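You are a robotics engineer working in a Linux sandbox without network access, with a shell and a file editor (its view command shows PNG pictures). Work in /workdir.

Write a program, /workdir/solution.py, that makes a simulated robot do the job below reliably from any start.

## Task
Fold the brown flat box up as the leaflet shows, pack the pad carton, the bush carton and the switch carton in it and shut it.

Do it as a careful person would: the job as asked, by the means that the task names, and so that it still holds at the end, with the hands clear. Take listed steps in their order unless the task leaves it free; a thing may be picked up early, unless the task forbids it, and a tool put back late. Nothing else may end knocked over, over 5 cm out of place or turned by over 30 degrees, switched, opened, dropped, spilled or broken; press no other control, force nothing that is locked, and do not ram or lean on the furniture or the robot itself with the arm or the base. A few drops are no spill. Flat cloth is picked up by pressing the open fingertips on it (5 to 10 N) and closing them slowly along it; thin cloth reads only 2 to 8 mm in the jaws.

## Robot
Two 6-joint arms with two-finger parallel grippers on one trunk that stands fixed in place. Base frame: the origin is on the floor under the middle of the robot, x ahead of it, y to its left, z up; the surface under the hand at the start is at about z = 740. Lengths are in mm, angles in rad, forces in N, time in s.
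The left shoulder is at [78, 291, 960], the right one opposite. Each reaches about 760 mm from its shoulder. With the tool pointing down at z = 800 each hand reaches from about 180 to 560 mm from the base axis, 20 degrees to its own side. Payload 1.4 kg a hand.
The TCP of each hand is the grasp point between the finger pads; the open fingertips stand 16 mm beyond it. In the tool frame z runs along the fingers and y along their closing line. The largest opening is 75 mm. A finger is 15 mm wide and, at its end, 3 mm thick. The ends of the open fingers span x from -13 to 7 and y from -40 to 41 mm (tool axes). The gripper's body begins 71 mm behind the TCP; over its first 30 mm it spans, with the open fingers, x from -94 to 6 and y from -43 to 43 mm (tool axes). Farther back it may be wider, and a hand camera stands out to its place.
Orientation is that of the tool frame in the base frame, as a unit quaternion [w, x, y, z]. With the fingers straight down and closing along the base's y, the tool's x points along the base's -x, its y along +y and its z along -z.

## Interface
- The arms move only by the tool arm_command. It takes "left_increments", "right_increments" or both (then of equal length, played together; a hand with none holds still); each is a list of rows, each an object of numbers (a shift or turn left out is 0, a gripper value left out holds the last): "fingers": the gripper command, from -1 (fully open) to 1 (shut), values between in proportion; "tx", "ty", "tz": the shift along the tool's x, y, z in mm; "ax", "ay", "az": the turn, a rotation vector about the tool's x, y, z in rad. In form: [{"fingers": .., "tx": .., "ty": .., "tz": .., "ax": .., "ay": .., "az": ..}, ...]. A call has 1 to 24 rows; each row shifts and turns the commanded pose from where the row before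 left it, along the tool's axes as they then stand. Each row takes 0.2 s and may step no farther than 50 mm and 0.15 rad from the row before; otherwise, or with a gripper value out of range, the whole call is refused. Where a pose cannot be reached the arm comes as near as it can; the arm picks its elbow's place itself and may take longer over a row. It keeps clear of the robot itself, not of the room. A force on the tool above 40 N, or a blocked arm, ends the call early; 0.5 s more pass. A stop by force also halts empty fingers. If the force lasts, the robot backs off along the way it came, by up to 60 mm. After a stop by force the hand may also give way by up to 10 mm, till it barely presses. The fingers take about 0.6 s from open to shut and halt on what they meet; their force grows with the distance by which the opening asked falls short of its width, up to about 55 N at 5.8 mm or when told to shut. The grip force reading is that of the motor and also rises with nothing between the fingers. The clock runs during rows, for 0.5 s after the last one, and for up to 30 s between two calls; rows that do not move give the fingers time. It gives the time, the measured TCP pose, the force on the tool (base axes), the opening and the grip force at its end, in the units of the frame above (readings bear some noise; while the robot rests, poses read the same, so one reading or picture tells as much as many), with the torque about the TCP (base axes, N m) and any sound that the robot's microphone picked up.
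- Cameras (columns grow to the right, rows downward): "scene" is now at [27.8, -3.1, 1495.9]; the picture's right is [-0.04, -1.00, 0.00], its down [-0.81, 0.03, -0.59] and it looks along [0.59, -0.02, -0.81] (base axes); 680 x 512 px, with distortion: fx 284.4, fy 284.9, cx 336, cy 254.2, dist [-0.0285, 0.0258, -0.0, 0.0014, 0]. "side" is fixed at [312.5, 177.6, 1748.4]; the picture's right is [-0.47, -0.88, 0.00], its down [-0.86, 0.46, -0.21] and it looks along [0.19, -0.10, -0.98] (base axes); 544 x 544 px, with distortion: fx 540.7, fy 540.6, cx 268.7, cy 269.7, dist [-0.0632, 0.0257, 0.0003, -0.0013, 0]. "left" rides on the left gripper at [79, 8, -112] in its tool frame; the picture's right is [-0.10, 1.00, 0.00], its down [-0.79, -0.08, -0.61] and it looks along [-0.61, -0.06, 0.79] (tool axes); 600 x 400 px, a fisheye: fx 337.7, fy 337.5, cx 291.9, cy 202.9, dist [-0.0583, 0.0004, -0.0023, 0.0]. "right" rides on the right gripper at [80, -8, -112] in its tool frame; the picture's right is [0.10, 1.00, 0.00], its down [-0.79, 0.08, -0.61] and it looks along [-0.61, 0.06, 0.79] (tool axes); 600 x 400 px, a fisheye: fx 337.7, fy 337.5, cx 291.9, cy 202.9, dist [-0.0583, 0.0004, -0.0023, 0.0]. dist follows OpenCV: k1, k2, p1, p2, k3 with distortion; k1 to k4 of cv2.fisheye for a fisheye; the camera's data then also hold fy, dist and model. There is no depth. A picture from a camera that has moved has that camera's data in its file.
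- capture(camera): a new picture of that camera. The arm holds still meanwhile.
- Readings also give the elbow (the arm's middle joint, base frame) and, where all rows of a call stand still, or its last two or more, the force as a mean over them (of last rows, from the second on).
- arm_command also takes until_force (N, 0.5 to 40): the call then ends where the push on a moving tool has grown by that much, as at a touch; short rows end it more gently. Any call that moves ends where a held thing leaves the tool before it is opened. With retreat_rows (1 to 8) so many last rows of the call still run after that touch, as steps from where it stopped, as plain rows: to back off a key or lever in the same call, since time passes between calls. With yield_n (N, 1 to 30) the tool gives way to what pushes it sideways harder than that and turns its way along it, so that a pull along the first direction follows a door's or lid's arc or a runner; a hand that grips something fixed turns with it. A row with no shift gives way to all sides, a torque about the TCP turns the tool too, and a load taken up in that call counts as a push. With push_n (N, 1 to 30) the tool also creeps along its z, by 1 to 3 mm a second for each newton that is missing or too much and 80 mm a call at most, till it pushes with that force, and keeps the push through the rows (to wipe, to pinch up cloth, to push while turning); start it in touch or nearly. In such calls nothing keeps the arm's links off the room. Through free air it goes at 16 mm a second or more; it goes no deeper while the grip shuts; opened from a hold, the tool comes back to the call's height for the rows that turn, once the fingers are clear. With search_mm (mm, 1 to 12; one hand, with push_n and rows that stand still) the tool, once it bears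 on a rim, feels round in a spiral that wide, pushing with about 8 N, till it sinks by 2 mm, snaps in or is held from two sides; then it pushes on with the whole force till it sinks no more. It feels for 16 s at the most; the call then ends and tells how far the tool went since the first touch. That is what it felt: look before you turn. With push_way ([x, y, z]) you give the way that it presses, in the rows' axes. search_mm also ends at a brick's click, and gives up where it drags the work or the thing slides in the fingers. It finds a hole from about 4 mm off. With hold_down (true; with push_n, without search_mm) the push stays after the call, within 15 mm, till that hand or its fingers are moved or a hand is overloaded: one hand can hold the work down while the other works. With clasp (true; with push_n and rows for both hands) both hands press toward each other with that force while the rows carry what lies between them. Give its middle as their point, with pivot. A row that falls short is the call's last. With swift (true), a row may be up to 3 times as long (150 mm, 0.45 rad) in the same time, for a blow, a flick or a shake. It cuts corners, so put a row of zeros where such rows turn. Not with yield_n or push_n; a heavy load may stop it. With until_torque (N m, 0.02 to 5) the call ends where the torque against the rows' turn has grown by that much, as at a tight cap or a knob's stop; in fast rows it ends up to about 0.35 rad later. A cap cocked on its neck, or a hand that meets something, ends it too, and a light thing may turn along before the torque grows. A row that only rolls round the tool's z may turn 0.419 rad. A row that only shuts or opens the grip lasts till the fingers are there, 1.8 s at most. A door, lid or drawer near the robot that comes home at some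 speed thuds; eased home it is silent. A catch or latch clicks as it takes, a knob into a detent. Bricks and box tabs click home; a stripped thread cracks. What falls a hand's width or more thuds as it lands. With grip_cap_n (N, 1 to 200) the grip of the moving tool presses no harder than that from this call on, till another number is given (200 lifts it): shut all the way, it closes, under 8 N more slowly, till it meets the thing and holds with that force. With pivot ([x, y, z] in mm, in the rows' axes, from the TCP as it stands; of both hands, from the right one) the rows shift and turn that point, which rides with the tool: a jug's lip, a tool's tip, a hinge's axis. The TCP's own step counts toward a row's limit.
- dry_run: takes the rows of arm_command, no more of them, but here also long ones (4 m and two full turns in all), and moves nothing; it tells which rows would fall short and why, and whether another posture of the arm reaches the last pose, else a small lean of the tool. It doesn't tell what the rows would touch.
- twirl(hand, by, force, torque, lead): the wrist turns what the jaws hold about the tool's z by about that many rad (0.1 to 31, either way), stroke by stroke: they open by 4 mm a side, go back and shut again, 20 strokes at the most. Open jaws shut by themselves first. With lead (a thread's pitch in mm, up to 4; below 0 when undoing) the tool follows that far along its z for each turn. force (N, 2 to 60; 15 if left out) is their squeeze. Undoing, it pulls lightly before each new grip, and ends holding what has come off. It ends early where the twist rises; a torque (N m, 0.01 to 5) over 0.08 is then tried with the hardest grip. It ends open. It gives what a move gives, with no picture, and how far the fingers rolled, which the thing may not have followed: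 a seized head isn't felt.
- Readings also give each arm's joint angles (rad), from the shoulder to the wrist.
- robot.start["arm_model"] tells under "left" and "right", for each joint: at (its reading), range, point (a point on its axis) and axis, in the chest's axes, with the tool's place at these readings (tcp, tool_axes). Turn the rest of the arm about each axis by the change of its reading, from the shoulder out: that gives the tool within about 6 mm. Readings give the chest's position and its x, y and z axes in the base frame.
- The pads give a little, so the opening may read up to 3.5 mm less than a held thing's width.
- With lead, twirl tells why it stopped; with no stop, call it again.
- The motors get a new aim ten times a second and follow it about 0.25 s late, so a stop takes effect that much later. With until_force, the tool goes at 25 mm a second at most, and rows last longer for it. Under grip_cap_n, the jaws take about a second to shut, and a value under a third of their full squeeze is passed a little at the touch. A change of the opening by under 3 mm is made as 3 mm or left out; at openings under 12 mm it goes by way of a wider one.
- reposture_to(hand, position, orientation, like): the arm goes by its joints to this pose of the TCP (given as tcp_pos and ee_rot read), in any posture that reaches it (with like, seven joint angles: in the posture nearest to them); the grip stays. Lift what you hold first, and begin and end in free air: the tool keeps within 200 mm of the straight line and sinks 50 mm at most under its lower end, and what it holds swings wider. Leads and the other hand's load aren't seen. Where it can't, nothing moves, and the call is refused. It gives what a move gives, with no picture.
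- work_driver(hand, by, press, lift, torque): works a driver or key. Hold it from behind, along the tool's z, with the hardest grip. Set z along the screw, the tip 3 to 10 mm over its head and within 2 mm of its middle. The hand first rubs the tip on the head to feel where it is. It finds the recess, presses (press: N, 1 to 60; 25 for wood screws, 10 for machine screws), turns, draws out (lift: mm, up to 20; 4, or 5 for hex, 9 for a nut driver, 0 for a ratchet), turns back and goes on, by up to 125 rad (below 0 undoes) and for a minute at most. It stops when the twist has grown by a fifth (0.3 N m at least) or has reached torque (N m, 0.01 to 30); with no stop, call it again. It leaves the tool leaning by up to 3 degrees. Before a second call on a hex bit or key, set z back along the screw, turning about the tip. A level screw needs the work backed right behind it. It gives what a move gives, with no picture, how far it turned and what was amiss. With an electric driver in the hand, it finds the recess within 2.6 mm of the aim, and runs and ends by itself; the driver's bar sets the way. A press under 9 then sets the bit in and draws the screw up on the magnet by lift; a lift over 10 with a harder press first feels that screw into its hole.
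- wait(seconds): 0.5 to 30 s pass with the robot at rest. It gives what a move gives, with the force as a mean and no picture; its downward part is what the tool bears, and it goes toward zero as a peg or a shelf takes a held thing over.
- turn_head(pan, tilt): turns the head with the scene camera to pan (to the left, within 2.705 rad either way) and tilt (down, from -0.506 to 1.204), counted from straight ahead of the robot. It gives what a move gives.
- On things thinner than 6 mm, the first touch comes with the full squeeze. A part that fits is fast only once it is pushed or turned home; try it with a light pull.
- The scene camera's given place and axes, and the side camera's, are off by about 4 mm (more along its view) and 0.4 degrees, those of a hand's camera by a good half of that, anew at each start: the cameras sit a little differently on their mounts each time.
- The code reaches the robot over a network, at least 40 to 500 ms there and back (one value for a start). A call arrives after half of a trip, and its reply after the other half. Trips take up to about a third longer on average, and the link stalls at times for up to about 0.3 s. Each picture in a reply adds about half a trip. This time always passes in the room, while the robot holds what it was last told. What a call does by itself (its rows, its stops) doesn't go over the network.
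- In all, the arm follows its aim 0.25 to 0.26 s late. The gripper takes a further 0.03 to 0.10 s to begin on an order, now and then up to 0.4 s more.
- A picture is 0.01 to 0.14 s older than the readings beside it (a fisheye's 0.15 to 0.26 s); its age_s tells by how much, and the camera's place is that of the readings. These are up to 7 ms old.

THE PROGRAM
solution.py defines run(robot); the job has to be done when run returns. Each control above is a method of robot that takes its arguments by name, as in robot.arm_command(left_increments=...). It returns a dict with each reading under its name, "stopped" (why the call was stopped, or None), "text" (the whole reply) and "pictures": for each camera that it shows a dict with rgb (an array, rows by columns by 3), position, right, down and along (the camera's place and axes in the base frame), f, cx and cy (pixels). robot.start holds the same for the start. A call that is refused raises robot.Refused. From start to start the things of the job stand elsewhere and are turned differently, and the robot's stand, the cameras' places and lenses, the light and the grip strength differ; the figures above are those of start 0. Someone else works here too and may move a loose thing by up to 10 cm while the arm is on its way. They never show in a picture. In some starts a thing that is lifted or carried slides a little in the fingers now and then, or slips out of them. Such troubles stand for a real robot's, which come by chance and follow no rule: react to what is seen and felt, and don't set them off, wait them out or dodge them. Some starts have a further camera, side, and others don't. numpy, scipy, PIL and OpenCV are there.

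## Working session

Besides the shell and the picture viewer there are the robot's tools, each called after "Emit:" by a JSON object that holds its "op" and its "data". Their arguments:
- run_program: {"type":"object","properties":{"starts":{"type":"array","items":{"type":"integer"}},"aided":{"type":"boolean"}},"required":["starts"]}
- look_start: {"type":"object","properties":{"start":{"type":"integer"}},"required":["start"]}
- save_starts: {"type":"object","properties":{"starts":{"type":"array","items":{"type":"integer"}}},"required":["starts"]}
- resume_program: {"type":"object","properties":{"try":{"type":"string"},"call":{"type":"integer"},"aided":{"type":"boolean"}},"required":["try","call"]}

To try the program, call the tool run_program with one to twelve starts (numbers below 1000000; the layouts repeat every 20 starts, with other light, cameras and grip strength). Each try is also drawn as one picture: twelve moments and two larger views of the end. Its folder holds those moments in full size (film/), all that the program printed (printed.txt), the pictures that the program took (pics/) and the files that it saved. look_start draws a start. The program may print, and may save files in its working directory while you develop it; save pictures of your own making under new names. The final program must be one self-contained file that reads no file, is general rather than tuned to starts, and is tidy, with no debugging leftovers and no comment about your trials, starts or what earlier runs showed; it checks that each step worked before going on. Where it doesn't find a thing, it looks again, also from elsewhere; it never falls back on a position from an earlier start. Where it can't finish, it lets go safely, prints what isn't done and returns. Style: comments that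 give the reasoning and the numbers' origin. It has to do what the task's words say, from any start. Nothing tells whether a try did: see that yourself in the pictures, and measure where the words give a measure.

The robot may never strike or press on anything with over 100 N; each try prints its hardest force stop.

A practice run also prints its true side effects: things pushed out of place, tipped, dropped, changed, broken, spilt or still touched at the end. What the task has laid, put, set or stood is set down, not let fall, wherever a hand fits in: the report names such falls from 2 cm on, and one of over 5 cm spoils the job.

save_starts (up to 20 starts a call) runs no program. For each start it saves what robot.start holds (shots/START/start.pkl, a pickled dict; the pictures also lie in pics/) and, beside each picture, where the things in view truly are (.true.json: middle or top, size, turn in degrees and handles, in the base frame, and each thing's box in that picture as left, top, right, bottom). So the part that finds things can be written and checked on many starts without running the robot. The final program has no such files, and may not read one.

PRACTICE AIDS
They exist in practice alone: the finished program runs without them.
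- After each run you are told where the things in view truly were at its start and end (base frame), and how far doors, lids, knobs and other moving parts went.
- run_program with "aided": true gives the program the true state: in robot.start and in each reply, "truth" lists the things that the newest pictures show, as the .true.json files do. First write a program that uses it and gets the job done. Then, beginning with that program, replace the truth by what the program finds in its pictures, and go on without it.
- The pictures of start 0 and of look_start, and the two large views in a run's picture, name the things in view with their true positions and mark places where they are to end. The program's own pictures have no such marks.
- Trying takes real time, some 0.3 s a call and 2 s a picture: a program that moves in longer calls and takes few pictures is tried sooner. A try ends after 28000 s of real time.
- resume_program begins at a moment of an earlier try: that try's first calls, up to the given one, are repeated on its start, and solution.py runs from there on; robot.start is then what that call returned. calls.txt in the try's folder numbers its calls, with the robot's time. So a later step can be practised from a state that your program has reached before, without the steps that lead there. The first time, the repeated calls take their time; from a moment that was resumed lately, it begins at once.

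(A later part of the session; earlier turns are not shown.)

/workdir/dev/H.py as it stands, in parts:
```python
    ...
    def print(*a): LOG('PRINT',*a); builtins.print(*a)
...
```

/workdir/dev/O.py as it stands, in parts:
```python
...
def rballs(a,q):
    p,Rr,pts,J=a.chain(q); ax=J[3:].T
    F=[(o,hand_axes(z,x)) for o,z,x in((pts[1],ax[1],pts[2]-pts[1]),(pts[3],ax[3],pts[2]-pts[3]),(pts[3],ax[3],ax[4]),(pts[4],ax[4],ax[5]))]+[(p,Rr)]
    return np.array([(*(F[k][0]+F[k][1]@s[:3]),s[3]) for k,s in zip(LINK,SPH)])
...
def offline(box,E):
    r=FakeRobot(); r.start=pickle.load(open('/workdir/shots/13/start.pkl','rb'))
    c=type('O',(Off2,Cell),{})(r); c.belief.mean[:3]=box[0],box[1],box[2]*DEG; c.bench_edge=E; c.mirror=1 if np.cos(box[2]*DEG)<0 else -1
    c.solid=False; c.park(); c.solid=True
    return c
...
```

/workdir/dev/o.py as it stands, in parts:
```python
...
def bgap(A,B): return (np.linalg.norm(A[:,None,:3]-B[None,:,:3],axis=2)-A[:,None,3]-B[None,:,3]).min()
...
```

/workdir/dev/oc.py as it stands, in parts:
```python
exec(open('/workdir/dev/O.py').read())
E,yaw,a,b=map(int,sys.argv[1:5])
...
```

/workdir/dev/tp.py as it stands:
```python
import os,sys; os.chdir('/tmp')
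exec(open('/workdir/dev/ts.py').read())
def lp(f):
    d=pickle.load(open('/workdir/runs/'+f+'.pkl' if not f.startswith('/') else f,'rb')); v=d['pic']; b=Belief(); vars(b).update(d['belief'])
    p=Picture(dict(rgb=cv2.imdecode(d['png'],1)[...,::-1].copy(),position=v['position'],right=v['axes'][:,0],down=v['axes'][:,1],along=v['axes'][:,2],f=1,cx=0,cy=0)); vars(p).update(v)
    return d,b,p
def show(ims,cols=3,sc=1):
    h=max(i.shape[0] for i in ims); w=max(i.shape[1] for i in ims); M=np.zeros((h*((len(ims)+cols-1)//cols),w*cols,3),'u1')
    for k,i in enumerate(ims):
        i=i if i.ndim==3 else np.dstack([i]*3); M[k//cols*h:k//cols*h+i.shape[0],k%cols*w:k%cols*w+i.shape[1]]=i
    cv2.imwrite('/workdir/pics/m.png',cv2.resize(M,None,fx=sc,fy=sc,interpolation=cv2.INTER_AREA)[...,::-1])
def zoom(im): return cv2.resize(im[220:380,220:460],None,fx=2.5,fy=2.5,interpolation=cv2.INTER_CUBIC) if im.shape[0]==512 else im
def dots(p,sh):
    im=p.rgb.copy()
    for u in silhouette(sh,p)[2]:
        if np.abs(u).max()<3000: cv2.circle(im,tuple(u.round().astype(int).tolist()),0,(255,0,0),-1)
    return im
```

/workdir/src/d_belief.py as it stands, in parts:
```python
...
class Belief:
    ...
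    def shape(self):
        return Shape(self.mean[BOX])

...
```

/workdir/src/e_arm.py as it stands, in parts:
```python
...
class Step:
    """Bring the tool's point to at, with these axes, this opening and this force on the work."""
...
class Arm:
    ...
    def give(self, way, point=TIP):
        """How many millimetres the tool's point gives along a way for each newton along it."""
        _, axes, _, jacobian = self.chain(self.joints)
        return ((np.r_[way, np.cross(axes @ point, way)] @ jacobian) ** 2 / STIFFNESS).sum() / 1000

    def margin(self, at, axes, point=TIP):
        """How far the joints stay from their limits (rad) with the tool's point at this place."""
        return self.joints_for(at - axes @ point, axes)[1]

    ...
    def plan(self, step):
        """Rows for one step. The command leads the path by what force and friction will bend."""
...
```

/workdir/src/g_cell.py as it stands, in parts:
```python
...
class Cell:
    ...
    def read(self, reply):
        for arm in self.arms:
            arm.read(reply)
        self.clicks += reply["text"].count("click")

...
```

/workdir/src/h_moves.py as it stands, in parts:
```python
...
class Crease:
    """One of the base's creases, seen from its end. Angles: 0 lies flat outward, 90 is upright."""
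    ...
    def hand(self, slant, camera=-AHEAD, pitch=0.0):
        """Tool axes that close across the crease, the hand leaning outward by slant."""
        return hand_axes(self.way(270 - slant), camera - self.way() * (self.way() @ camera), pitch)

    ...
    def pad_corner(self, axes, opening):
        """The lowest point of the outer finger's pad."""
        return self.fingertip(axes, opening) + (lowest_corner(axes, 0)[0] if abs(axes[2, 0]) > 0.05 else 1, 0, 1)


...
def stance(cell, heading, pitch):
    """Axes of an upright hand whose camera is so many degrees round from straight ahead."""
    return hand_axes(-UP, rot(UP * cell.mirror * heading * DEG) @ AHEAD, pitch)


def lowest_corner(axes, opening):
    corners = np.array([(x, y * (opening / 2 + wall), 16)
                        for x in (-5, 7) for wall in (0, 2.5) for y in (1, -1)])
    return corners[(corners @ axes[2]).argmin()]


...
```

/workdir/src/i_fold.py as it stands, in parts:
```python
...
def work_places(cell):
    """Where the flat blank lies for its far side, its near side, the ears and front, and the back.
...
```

```bash
cd /workdir/runs; sed -n '/== 8/,/PRINT/p' 102_start13/log.txt | grep -E "roll_front|scan" | cut -c1-130; for d in 102_start{11,2,5,8}; do sed -n '/== 8/,/== 9/p' $d/log.txt | grep -B2 -A1 click | cut -c1-130; done
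```

```text
roll_front:150 f e[2,-1,2] o4 F[2,-3,0] #264 front=75 top=7 inner=6
roll_front:154 f e[1,3,3] o4 F[0,-3,1] #265 front=90
roll_front:154 f e[2,3,4] o44 F[-3,-2,2] #266 top=14 inner=12 e+-=97 e--=97
roll_front:154 f e[2,4,6] o47 F[0,-2,6] #267 top=29 inner=14 e+-=100 e--=99
roll_front:154 f e[0,6,6] o44 F[0,1,6] #268 top=51
roll_front:154 f e[0,2,-2] o39 F[-1,1,7] #269 front=85 top=91 inner=12 s+=90 s-=90 e+-=98 e--=93
roll_front:156 f e[1,0,-2] o45 F[-1,-2,4] #270 front=91 inner=8 e--=95
roll_front:156 f e[1,0,0] o42 F[2,-4,4] #271 top=95 inner=11
roll_front:156 b e[-3,-2,3] o0 F[1,2,21] #275 box [367, -2, 741] 179.0 t0 inner=14
roll_front:156 f e[2,0,4] o39 F[3,-8,8] #276 
roll_front:156 f e[2,0,4] o39 F[3,-8,8] #276 
roll_front:156 b e[-5,-3,3] o0 F[2,2,22] #280 box [366, -1, 741] 179.0 t0 top=98 inner=26 e+-=93 e--=92
roll_front:156 f e[3,-1,5] o33 F[-2,-7,10] #281 
roll_front:156 f e[3,-1,5] o33 F[-2,-7,10] #281 
roll_front:156 b e[-4,-5,2] o0 F[1,2,22] #285 box [364, 2, 741] 179.0 t0 inner=42
roll_front:156 f e[5,-5,5] o29 F[0,-9,8] #286 
roll_front:156 f e[5,-5,5] o29 F[0,-9,8] #286 
roll_front:158 f e[3,-4,6] o29 F[4,-9,4] #287 inner=50
roll_front:158 f e[3,-2,6] o33 F[3,-7,5] #288 box [365, 2, 741] 179.0 t0 inner=52
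roll_front:158 f e[2,-1,6] o27 F[0,-4,2] #289 top=96 inner=62
roll_front:158 f e[2,0,7] o24 F[-2,-4,3] #290 box [365, 2, 742] 179.0 t0 top=87 inner=74
roll_front:159 f e[2,0,6] o19 F[2,-9,4] #291 box [365, 1, 741] 179.0 t0 top=73 inner=96
roll_front:162 f e[2,0,5] o18 F[-2,-3,5] #292 e+-=92
roll_front:162 f e[2,-1,2] o16 F[-1,-1,7] #293 top=75 inner=93 s+=89
roll_front:162 f e[2,-1,1] o16 F[0,-3,14] #294 
roll_front:162 f e[2,0,-1] o16 F[1,-4,20] #295 
roll_front:162 f e[2,0,-3] o17 F[0,-3,25] #296 
roll_front:163 f e[2,-1,-6] o17 F[3,-3,-2] #297 
roll_front:164 f e[1,-2,-3] o30 F[-1,0,-1] #298 front=52 top=58 inner=52 s-=86 e+-=90 e--=88
   scan {'front': (54, 52.1), 'top': (54, 57.7), 'inner': (54, 52.5)}
roll_front:158 f e[-1,8,5] o22 F[2,-1,2] #305 top=79 inner=87
roll_front:159 f e[-1,6,5] o13 F[-1,-6,2] #306 top=69 inner=111 e--=90
   ! 307 heard: click, click
roll_front:162 f e[-1,6,3] o11 F[2,-1,5] #307 top=80 inner=101
roll_front:158 f e[-1,8,6] o22 F[-3,-1,7] #308 
roll_front:159 f e[-1,6,6] o13 F[2,-6,4] #309 top=70 inner=110
   ! 310 heard: click, click
roll_front:162 f e[-1,6,4] o11 F[-1,-2,5] #310 top=80 inner=100
roll_front:158 f e[1,6,5] o22 F[-2,-2,3] #302 top=78 inner=88 e+-=92 e--=92
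roll_front:159 f e[1,4,5] o14 F[-1,-2,2] #303 top=69 inner=111 e+-=90 e--=90
   ! 304 heard: click, click
roll_front:162 f e[1,4,3] o11 F[-1,-3,5] #304 top=80 inner=100
roll_front:158 f e[1,3,8] o23 F[1,-5,1] #269 box [371, 10, 743] 180.0 t1 top=82 inner=82
roll_front:159 f e[1,1,6] o14 F[1,-6,1] #270 box [372, 9, 742] 179.0 t0 top=70 inner=110 e+-=90 e--=90
   ! 271 heard: click, click
roll_front:162 f e[1,0,4] o12 F[-1,-3,5] #271 box [372, 9, 741] 179.0 t0 top=80 inner=100
```

```bash
cd /workdir/runs; for d in 102_*; do echo $d $(grep "scan" $d/log.txt | sed -E "s/ +scan \{//; s/\}//; s/'//g; s/: \(/ /g; s/, /\//g; s/\)//g" | tr '\n' ';' | cut -c1-520); done; for d in 102_start{11,2,5,8}; do grep -E "overfold_side:60" $d/log.txt | sed -E 's/.*F(\[[^]]*\]) #([0-9]+)(.*s[+-]=([0-9]+))?.*/\1\4/' | tr '\n' ' '; echo; done
```

```text
102_start0 s- 98/94.9;e-+ -44/-41.2;e-- -38/-41.2;s+ -8/0.0;e++ 10/0.1;e+- 4/0.1;s+ -2/0.0;e++ 4/0.1;e+- 4/0.1;s+ 4/10.1;e++ 4/0.1;e+- 4/0.1;s+ 90/94.9;e++ -38/-40.7;e+- -38/-40.8;e+- -56/92.4;e-- -38/-40.8;e+- -56/92.3;e-- -38/-40.8;e+- -56/92.3;e-- -38/-40.8;e+- -56/92.3;e-- -38/-40.8;
102_start11 s+ 96/95.1;e++ -44/-41.7;e+- -38/-41.7;s- 90/93.3;e-+ -32/-35.4;e-- -38/-35.4;e+- 94/94.3;e-- 90/90.3;e++ 86/86.5;e-+ 86/89.5;back 39/35.9/lid 25/28.5;flap 4/1.2;w+ 94/92.9;w- 110/92.6;flap 70/66.0;back 88/87.6/lid 90/93.4;
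102_start13 s- 88/85.0;e-+ -20/-24.9;e-- -20/-24.9;s- 88/85.0;e-+ -26/-24.9;e-- -20/-24.9;s+ 88/88.0;e++ -14/-15.3;e+- -20/-15.3;e+- 94/93.6;e-- 92/91.0;e++ 90/91.3;e-+ 90/90.6;front 54/52.1/top 54/57.7/inner 54/52.5;back 39/37.0/lid 25/28.1;flap 4/0.6;w+ 84/93.4;w- 94/93.1;flap 74/67.2;back 88/87.6/lid 92/93.0;
102_start2 s- 100/95.6;e-+ -44/-43.1;e-- -44/-43.1;s+ 88/90.0;e++ -26/-23.1;e+- -26/-23.2;e+- 94/93.2;e-- 94/92.0;e++ 90/87.7;e-+ 90/87.4;back 39/35.2/lid 25/30.1;flap 4/1.2;w+ 82/92.6;w- 96/92.7;flap 70/68.1;back 88/87.6/lid 90/93.5;
102_start5 s- 98/95.6;e-+ -44/-43.1;e-- -44/-43.1;s+ 92/94.5;e++ -38/-39.3;e+- -38/-39.3;e+- 94/91.7;e-- 94/92.7;e++ 92/93.8;e-+ 84/86.6;back 39/33.9/lid 25/32.1;flap 4/1.4;w+ 110/93.2;w- 92/92.5;flap 70/68.5;
102_start8 s- 96/95.7;e-+ -44/-43.6;e-- -44/-43.6;s+ 90/88.2;e++ -20/-16.2;e+- -20/-16.3;e+- 94/91.7;e-- 102/98.6;e++ 88/90.2;e-+ 88/89.8;back 39/35.1/lid 25/30.7;flap 4/-1.0;w+ 110/93.3;w- 90/93.3;flap 72/68.0;back 88/87.6/lid 90/93.3;
[2,0,7]137 [5,1,8] [4,1,8]139 [5,1,9] [6,1,12]142 [7,1,15]144 [8,1,16]147 [-5,-1,6] [-6,0,7]140 [-5,2,8]142 [-5,2,10] [-5,3,11]146 [-7,0,14]148 
[-3,0,6]136 [-5,1,7]138 [-4,1,10]141 [-6,2,11]143 [-6,2,12]146 [-7,2,15]148 [5,-1,6]138 [5,-1,7]140 [5,0,9]142 [5,1,10]144 [4,1,13]146 
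[-4,1,9]138 [-6,0,9]140 [-5,0,10]142 [-5,1,10] [-6,-1,14]146 [-7,1,15]148 [5,0,6]138 [4,0,9]139 [5,1,8]141 [6,1,9]143 [6,1,12]146 [8,0,14]149 
[-3,1,7]138 [-7,1,8]140 [-6,0,8]142 [-7,2,9] [-9,1,13]146 [-9,0,12]148 [-10,1,15]150 [6,0,6]138 [5,1,8]140 [6,-1,11]143 [5,0,11]145 
```

```bash
cd /workdir/runs; sed -n '/== 5/,/== 6/p' 102_start0/log.txt | cut -c1-140 | grep -v -E "^(back_off|sights)" | sed -n '8,32p;100,150p'
```

```text
drag:273 f e[1,-1,2] o0 F[2,0,11] b e[-2,1,2] o0 F[6,0,9] #125 box [452, 29, 742] -179.0 t0 
drag:275 f e[2,0,-5] o0 F[1,-1,-1] b e[0,-1,-1] o0 F[0,0,-1] #126 
   fit p127 163 dbox [0.8 2.4] -0.3 s-:98/94
   fit p128 192 dbox [0.3 1.9] -0.3 s-:98/94
fold_side:77 f e[2,1,-1] o0 F[1,1,-2] #129 
__init__:90 b e[1,1,-2] o50 F[-4,-1,1] #131 
flick:163 f e[0,0,1] o50 F[0,-1,1] #132 
   fit p133 52 dbox [1.5 2.5] -0.0 s-:98/94
touch_bench:116 f e[1,-2,2] o50 F[1,-1,6] #134 
press:96 b e[-1,0,1] o50 F[-5,-1,19] #135 box [452, 29, 741] -179.0 t0 
lift:143 f e[-1,-3,0] o51 F[5,-2,2] #136 
lift:148 f e[-1,0,-1] o51 F[2,5,-2] #137 
lift:148 f e[-1,-1,-2] o51 F[3,2,-1] #138 
lift:148 f e[-1,0,-1] o51 F[3,2,-1] #139 
lift:148 f e[-1,-1,0] o51 F[4,2,-2] #140 s+=5
lift:156 f e[1,-1,-2] o50 F[1,0,0] #141 s+=1
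flick:170 f e[2,0,2] o50 F[0,0,7] #142 
lift:143 f e[-1,-3,0] o51 F[9,-2,-1] #143 
lift:148 f e[0,-1,-4] o51 F[5,4,-2] #144 box [453, 29, 741] -179.0 t0 s+=6
lift:148 f e[-1,-1,-1] o51 F[6,3,-3] #145 box [453, 29, 741] -180.0 t0 s+=10
   ! 146 left hand out of reach, approached as far as the arm can: row 1 (row 1: the arm would meet the other arm; short by 5.0 mm and 0.0 r
lift:148 f e[0,1,-9] o50 F[-1,1,0] #148 s+=0
PRINT fold up the near side: out of reach
   ! 149 left hand out of reach, approached as far as the arm can: row 7 (row 7: the arm would meet the other arm; short by 25.0 mm and 0.0 
   fit p153 304 dbox [-0.   2.3] 0.4
   fit p233 47 dbox [0.8 3. ] 0.2 s+:7/10 s-:98/94
touch_bench:116 f e[2,-3,2] o50 F[0,0,7] #234 
press:96 b e[3,0,1] o50 F[-2,-1,19] #235 
lift:143 f e[-3,-3,0] o50 F[4,0,-1] #236 
lift:148 f e[-3,-1,-1] o50 F[3,3,-1] #237 
lift:148 f e[-3,-1,0] o50 F[4,2,-1] #238 s+=12
lift:148 f e[-3,-1,0] o50 F[4,-1,-2] #239 s+=14
lift:156 f e[-2,-2,-2] o50 F[-2,2,-1] #240 s+=12
flick:170 f e[0,-2,2] o50 F[0,0,5] #241 
lift:143 f e[-3,-3,0] o51 F[8,-2,0] #242 
lift:148 f e[-4,0,-1] o51 F[6,4,0] #243 s+=22
lift:148 f e[-5,-1,-4] o51 F[8,1,1] #244 s+=32
lift:148 f e[-5,0,-7] o51 F[7,0,0] #245 s+=44
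lift:156 f e[1,-3,-3] o50 F[1,-1,0] #246 s+=19
fold_side:88 f e[-1,-1,-3] o50 F[-1,3,-2] #247 
overfold_side:46 f e[-1,-1,0] o50 F[6,-3,0] #248 
overfold_side:49 f e[-1,-1,-2] o50 F[3,0,-3] #249 s+=34
overfold_side:49 f e[3,-2,-4] o50 F[3,0,-3] #250 s+=44
overfold_side:49 f e[4,-4,-2] o50 F[7,-2,-1] #251 s+=62
overfold_side:49 f e[2,-4,0] o50 F[7,-2,0] #252 s+=84
overfold_side:56 f e[0,3,0] o50 F[6,1,0] #253 s+=104
overfold_side:56 f e[0,3,1] o50 F[7,0,2] #254 s+=120
overfold_side:56 f e[0,4,1] o50 F[6,0,3] #255 s+=134
overfold_side:60 f e[0,4,1] o50 F[5,0,4] #256 
overfold_side:60 f e[-1,4,1] o50 F[5,2,5] #257 s+=138 e++=-6 e+-=-6
overfold_side:60 f e[-2,4,0] o50 F[7,1,8] #258 s+=140 e++=-11 e+-=-11
overfold_side:60 f e[-1,4,0] o50 F[6,1,10] #259 s+=142 e++=-16 e+-=-16
overfold_side:60 f e[-2,4,0] o50 F[8,1,11] #260 s+=144 e++=-21 e+-=-21
overfold_side:60 f e[-2,5,0] o50 F[6,2,12] #261 s+=147 e++=-27 e+-=-27
overfold_side:60 f e[-2,5,0] o50 F[6,3,15] #262 s+=149 e++=-35 e+-=-35
overfold_side:64 f e[0,0,-3] o50 F[0,-1,0] #264 s+=95 e++=-41 e+-=-41
leave:99 b e[1,2,-1] o50 F[0,0,-2] #265 
   fit p267 292 dbox [1.1 2.4] -0.2 s+:85/95 e++:-35/-41 e+-:-35/-41
   scan {'s+': (90, 94.9)}
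   scan {'e++': (-38, -40.7)}
   scan {'e+-': (-38, -40.8)}
   fit p272 319 dbox [1.1 2.6] -0.2 s+:90/95 e+-:-38/-41
   fit p272 229 dbox [0.5 2.3] -0.2 s+:90/95
   fit p272 159 dbox [0.5 2.6] -0.2 s+:90/95
== 6 fold in the front ears call 273 t 497.3 real 649
```

```bash
cd /workdir/runs; sed -n '/== 6/,/PRINT.*-56/p' 102_start0/log.txt | cut -c1-140 | grep -v -E "^(back_off|sights)"; cat > /tmp/t1.py <<'E'
exec(open('/workdir/dev/tp.py').read())
ims=[]
for n in sys.argv[2:]:
    d,b,p=lp(sys.argv[1]+'/p'+n); ims.append(zoom(dots(p,b.shape())))
show(ims,3,0.75)
E
cp /tmp/t1.py /workdir/dev/v.py; ls 102_start0 | grep -E "^p(2[89]|3[01])" | tr '\n' ' '
```

```text
== 6 fold in the front ears call 273 t 497.3 real 649
drag:253 f e[1,0,1] o0 F[5,-2,0] b e[1,1,1] o33 F[5,1,-1] #274 
   fit p275 117 dbox [0.1 0.3] -0.4 s+:91/95 s-:98/94
drag:257 f e[-1,2,2] o0 F[-1,0,12] b e[0,0,1] o0 F[2,0,12] #276 box [458, 32, 742] 179.0 t0 
drag:265 f e[-11,4,2] o0 F[-5,-1,11] b e[-12,-3,2] o0 F[-5,-1,9] #277 box [386, 3, 742] 179.0 t0 
drag:273 f e[-2,6,2] o0 F[-6,1,13] b e[-2,-1,2] o0 F[-4,-3,14] #278 box [376, 1, 742] 179.0 t0 
drag:273 f e[-1,6,2] o0 F[-6,1,13] b e[-1,-1,2] o0 F[-4,-2,13] #279 box [375, 1, 742] 179.0 t0 
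drag:273 f e[-1,6,2] o0 F[-5,1,13] b e[-1,-1,2] o0 F[-4,-2,14] #280 
drag:273 f e[1,6,2] o0 F[-4,3,12] b e[1,-1,2] o0 F[-4,-3,13] #281 box [373, 1, 742] 179.0 t0 
drag:275 f e[-1,1,-3] o0 F[0,0,-2] b e[2,-1,0] o0 F[0,-1,-1] #282 
   fit p283 0 dbox [-5. -1.] 1.0 s+:91/94 s-:98/94
   fit p284 0 dbox [-5. -1.] 1.0 s+:91/94 s-:98/94
bring:293 f e[2,1,0] o0 F[2,1,-2] b e[1,0,0] o0 F[0,0,-1] #285 
   fit p286 218 dbox [-0.4  2.1] -0.1
fold_ears:105 f e[2,1,0] o0 F[2,0,-1] #287 
__init__:90 b e[0,1,-1] o70 F[0,1,1] #288 
press:96 b e[-1,1,1] o70 F[-1,1,21] #289 
roll_over:204 f e[0,0,0] o75 F[-2,0,1] #290 
   fit p291 94 dbox [-1.9 -0.1] 0.0 s+:91/94
roll_over:207 f e[5,-3,-1] o16 F[2,0,0] #292 e+-=-10
roll_over:208 f e[1,-1,-1] o2 F[1,-1,1] #293 box [370, 2, 742] 180.0 t0 s+=92 e+-=7
roll_over:209 f e[-1,-1,0] o2 F[-2,2,2] #295 e+-=167
roll_over:212 f e[-1,-1,-2] o30 F[-2,2,-1] #297 e+-=92
roll_over:204 f e[0,0,-5] o46 F[0,1,0] #298 
   fit p299 0 dbox [ 1.1 -1.1] -1.0 s-:98/94
   fit p299 0 dbox [ 1.1 -1.1] -1.0 s-:98/94
   fit p300 0 dbox [ 1.1 -1.1] -1.0 s-:98/94
PRINT fold in the front ears: the box is not where it was
   fit p306 228 dbox [0.2 2. ] 0.2
   scan {'e+-': (-56, 92.4)}
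   scan {'e--': (-38, -40.8)}
   fit p311 227 dbox [0.4 1.9] 0.2 e+-:-56/92
   fit p311 164 dbox [-0.5  1.4] 0.2 e+-:-56/92
   fit p311 0 dbox [-0.5  1.4] 0.2 e+-:-56/92
PRINT fold in the front ears: ('ear', 1, -1) stands at -56 degrees
p283.pkl p284.pkl p286.pkl p291.pkl p299.pkl p300.pkl p306.pkl p308.pkl p311.pkl 
```

```bash
cd /workdir; python3 dev/v.py 102_start0 283 299 300 306 308 311
```

```text
(no output)
```

View /workdir/pics/m.png

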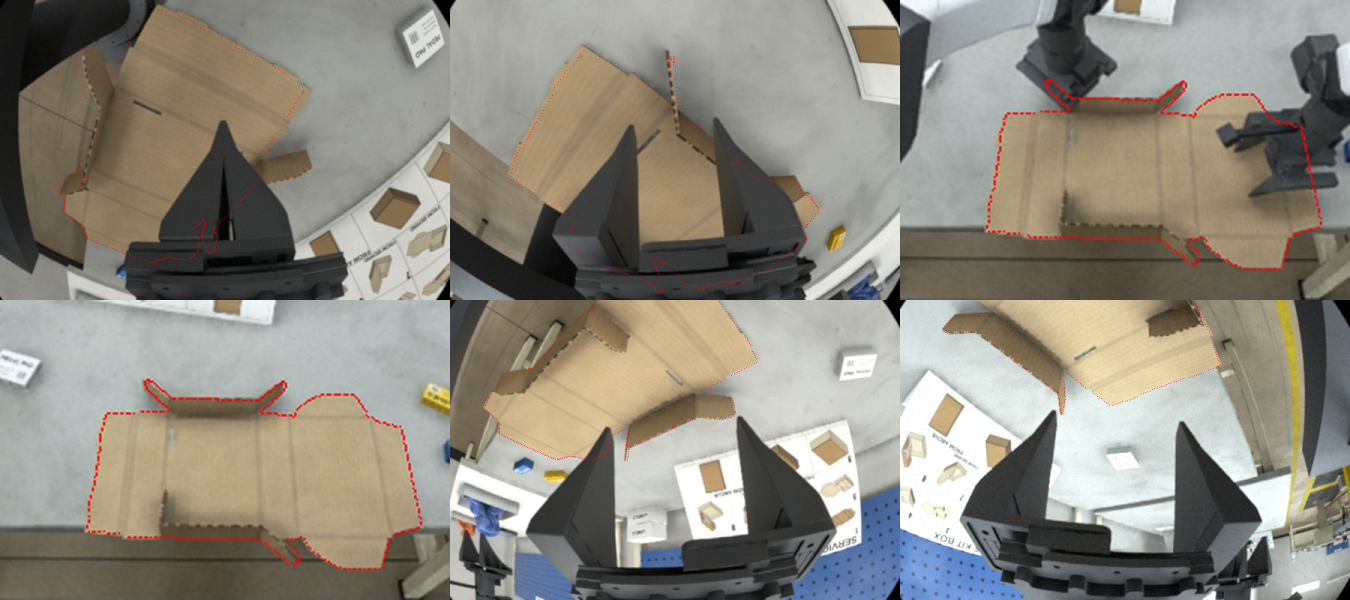

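```bash
cd /workdir; cat dev/O.py | cut -c1-220
```

```text
# offline clearance check of the final source with an ideal robot
SRC='/workdir/src'
exec(open('/workdir/dev/o.py').read().replace("exec(open('/workdir/dev/h.py').read())","exec(open('/workdir/dev/h.py').read())").split("def balls(a,q,op)")[0])
exec("def bgap"+open('/workdir/dev/o.py').read().split("def bgap")[1].split("def pgap")[0])
exec("LINK,SPH"+open('/workdir/dev/o.py').read().split("LINK,SPH")[1].split("def stance")[0]) if 0 else None
LINK,SPH=pickle.load(open('/workdir/dev/spheres.pkl','rb'))
def rballs(a,q):
    p,Rr,pts,J=a.chain(q); ax=J[3:].T
    F=[(o,hand_axes(z,x)) for o,z,x in((pts[1],ax[1],pts[2]-pts[1]),(pts[3],ax[3],pts[2]-pts[3]),(pts[3],ax[3],ax[4]),(pts[4],ax[4],ax[5]))]+[(p,Rr)]
    return np.array([(*(F[k][0]+F[k][1]@s[:3]),s[3]) for k,s in zip(LINK,SPH)])
def caller():
    f=sys._getframe(2)
    while f.f_code.co_name in('go','move','each','both','grip','park','<lambda>','<listcomp>','to','_g'): f=f.f_back
    return '%s:%d'%(f.f_code.co_name,f.f_lineno)
class Off2(Off):
    verbose=False
    def move(s,paths,**o):
        worst={}
        def note(k,g):
            if k not in worst or g[0]<worst[k][0]: worst[k]=g
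        for steps in zip(*paths.values()):
            q0={a:(a.goal_joints,a.commanded_joints) for a in s.arms}; mid={}
            for a,st in zip(paths,steps):
                trail=[]; rt=a.rows_to
                a.rows_to=lambda j,o:(trail.append((a.goal_joints,j)),rt(j,o))[1]
                try: a.plan(st)
                except Trouble as e: LOG('   UNREACHABLE',caller(),e); raise
                finally: del a.rows_to
                mid[a]=trail
                if st.opening is not None: a.opening=st.opening
                a.joints=a.goal_joints+FLEX*a.lead; a.reading=a.chain(a.joints)[:2]
                for g,q in trail: note('lim',(round(min((q-a.limits[:,0]).min(),(a.limits[:,1]-q).min()),2),a.name[0]))
            n=max(map(len,mid.values()))
            for i in sorted(set(list(range(n-1,0,-3))+[n-1])):
                J={a:mid[a][min(i,len(mid[a])-1)] if a in mid else (a.goal_joints,a.commanded_joints) for a in s.arms}
                P={a:parts(a,J[a][0],a.opening) for a in s.arms}
                note('hands',gap(P[s.left],P[s.right],25)); note('cmd',(round(bgap(rballs(s.left,J[s.left][1]),rballs(s.right,J[s.right][1]))),))
                for a in paths:
                    note('plate',min(gap(parts(a,J[a][1],a.opening),PLATE,15),gap(P[a],PLATE,15))); z=lowest([h for h in P[a] if h[0].name[:3]!='tip']); note('table',(round(z[0]-740),z[1]))
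                    if s.solid: note('box',gap([h for h in P[a] if h[0].name[:3]!='tip'],boxp(s.belief.shape()),10))
                    note('xmax',(-round(max(((h.v@R.T+p)@vec(1,0,-.25)).max()+185 for h,p,R in P[a])),))
        Off.frames.append([(P[s.left],(90,90,200)),(P[s.right],(90,170,90)),(boxp(s.belief.shape()),(200,160,110)),(PLATE,(80,80,80))])
        lim=dict(hands=15,cmd=8,plate=10,table=8,box=-1.5,lim=.08,xmax=-max(540,s.bench_edge+400))
        bad=' '.join(k+':'+','.join(str(x) for x in v if x!='') for k,v in worst.items() if v[0]<lim[k])
        if bad or s.verbose: LOG('  ',len(Off.frames)-1,caller(),bad)
    solid=True
    def look(s,*a,**k): pass
    def sees_box(s,*a,**k): return True
    def picture(s,*a): pass
    def survey(s,*a): pass
    def grip(s,arm,step,force,least): s.go(arm,replace(step,opening=0)); arm.opening=max(least+1,2); s.clicks+=1
def offline(box,E):
    r=FakeRobot(); r.start=pickle.load(open('/workdir/shots/13/start.pkl','rb'))
    c=type('O',(Off2,Cell),{})(r); c.belief.mean[:3]=box[0],box[1],box[2]*DEG; c.bench_edge=E; c.mirror=1 if np.cos(box[2]*DEG)<0 else -1
    c.solid=False; c.park(); c.solid=True
    return c
def touch_bench(cell,arm,step,opening): cell.go(arm,step)
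_leave=Lid.leave_flap
def _lf(s,*a):
    try: _leave(s,*a)
    except Trouble as e:
        if 'slipped' not in str(e): raise
Lid.leave_flap=_lf
_go=Cell.go
def _g(s,arm,*steps,**k):
    op=arm.opening; _go(s,arm,*steps,**k)
    if steps[-1].opening==0 and op<10: arm.opening=max(op,2)
Cell.go=_g
```

```bash
cd /workdir; cat > /tmp/t2.py <<'E'
exec(open('/workdir/dev/O.py').read())
def test(E,spot,pitch,hs,head,hp,push=7):
    c=offline((400,30,180),E); c.belief.mean[:3]=work_places(c)['near']; f,b=c.front,c.back
    ax=stance(c,head,hp); st=Step(c.at(*hs,3),ax,lowest_corner(ax,0)*(1,0,1),50,c.way(1,0)*1.5-UP*17); b.plan(replace(st,force=None)); b.plan(st)
    cr=Crease(c,101.5,spot,(1,0)); axes=cr.hand(6,c.way(0,-1),pitch); pt=cr.pad_corner(axes,50); o=[]
    for a in(10,23,38):
        F=(100*min(a/17,1)/51+2)*cr.way(a+90)-push*cr.way(a); s=Step(cr.at(51,a),axes,pt,50,F); f.plan(replace(s,force=None)); f.plan(s)
        o.append(round(bgap(rballs(f,f.commanded_joints),rballs(b,b.commanded_joints))))
    f.joints=f.goal_joints
    return min(o),round(f.give(cr.way(),pt),1),round(f.give(UP,pt),1),round(b.margin(st.at,st.axes,st.point),2)
for E in(200,240,284):
  for spot,pitch,hs,head,hp in[(15,0,(-40,47),95,16),(0,0,(-40,47),95,16),(-15,0,(-40,47),95,16),(15,-10,(-40,47),95,16),(15,0,(-40,47),95,28),(15,0,(-70,47),95,16),(0,0,(-70,47),95,24),(0,0,(-40,47),70,20),(0,0,(-40,47),120,20)]:
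    try: print(E,spot,pitch,hs,head,hp,test(E,spot,pitch,hs,head,hp))
    except Trouble as e: print(E,spot,pitch,hs,head,hp,e)
E
python3 /tmp/t2.py
```

```text
200 15 0 (-40, 47) 95 16 (14, np.float64(6.1), np.float64(1.9), np.float64(0.08))
200 0 0 (-40, 47) 95 16 (22, np.float64(6.1), np.float64(1.8), np.float64(0.08))
200 -15 0 (-40, 47) 95 16 (33, np.float64(6.1), np.float64(1.7), np.float64(0.08))
200 15 -10 (-40, 47) 95 16 (27, np.float64(6.5), np.float64(1.9), np.float64(0.08))
200 15 0 (-40, 47) 95 28 (26, np.float64(6.1), np.float64(1.9), np.float64(0.13))
200 15 0 (-70, 47) 95 16 (19, np.float64(6.1), np.float64(1.9), np.float64(0.11))
200 0 0 (-70, 47) 95 24 (31, np.float64(6.1), np.float64(1.8), np.float64(0.14))
200 0 0 (-40, 47) 70 20 the right arm cannot reach [425. -17. 743.]
200 0 0 (-40, 47) 120 20 (16, np.float64(6.1), np.float64(1.8), np.float64(0.57))
240 15 0 (-40, 47) 95 16 (8, np.float64(6.4), np.float64(2.0), np.float64(0.11))
240 0 0 (-40, 47) 95 16 (18, np.float64(6.4), np.float64(1.9), np.float64(0.11))
240 -15 0 (-40, 47) 95 16 (29, np.float64(6.4), np.float64(1.8), np.float64(0.11))
240 15 -10 (-40, 47) 95 16 (18, np.float64(6.8), np.float64(2.0), np.float64(0.11))
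240 15 0 (-40, 47) 95 28 (20, np.float64(6.4), np.float64(2.0), np.float64(0.15))
240 15 0 (-70, 47) 95 16 (3, np.float64(6.4), np.float64(2.0), np.float64(0.13))
240 0 0 (-70, 47) 95 24 (18, np.float64(6.4), np.float64(1.9), np.float64(0.17))
240 0 0 (-40, 47) 70 20 the right arm cannot reach [450. -17. 743.]
240 0 0 (-40, 47) 120 20 (-1, np.float64(6.4), np.float64(1.9), np.float64(0.6))
284 15 0 (-40, 47) 95 16 (-1, np.float64(6.8), np.float64(2.3), np.float64(0.15))
284 0 0 (-40, 47) 95 16 (8, np.float64(6.8), np.float64(2.2), np.float64(0.15))
284 -15 0 (-40, 47) 95 16 (19, np.float64(6.9), np.float64(2.1), np.float64(0.15))
284 15 -10 (-40, 47) 95 16 (9, np.float64(7.3), np.float64(2.3), np.float64(0.15))
284 15 0 (-40, 47) 95 28 (6, np.float64(6.8), np.float64(2.3), np.float64(0.19))
284 15 0 (-70, 47) 95 16 (-19, np.float64(6.8), np.float64(2.3), np.float64(0.17))
284 0 0 (-70, 47) 95 24 (3, np.float64(6.8), np.float64(2.2), np.float64(0.2))
284 0 0 (-40, 47) 70 20 the right arm cannot reach [494. -17. 743.]
284 0 0 (-40, 47) 120 20 (-19, np.float64(6.8), np.float64(2.2), np.float64(0.33))
```

```bash
cd /workdir; ls; wc -l src/*
```

```text
build.sh
dev
log.txt
pics
runs
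shots
solution.py
src
start0
tab.py
tab2.py
   57 src/a_head.py
   89 src/b_camera.py
  215 src/c_box.py
  117 src/d_belief.py
  217 src/e_arm.py
  122 src/f_find.py
  192 src/g_cell.py
  298 src/h_moves.py
  367 src/i_fold.py
  155 src/j_pack.py
  141 src/k_shut.py
   73 src/z_main.py
 2043 total
```

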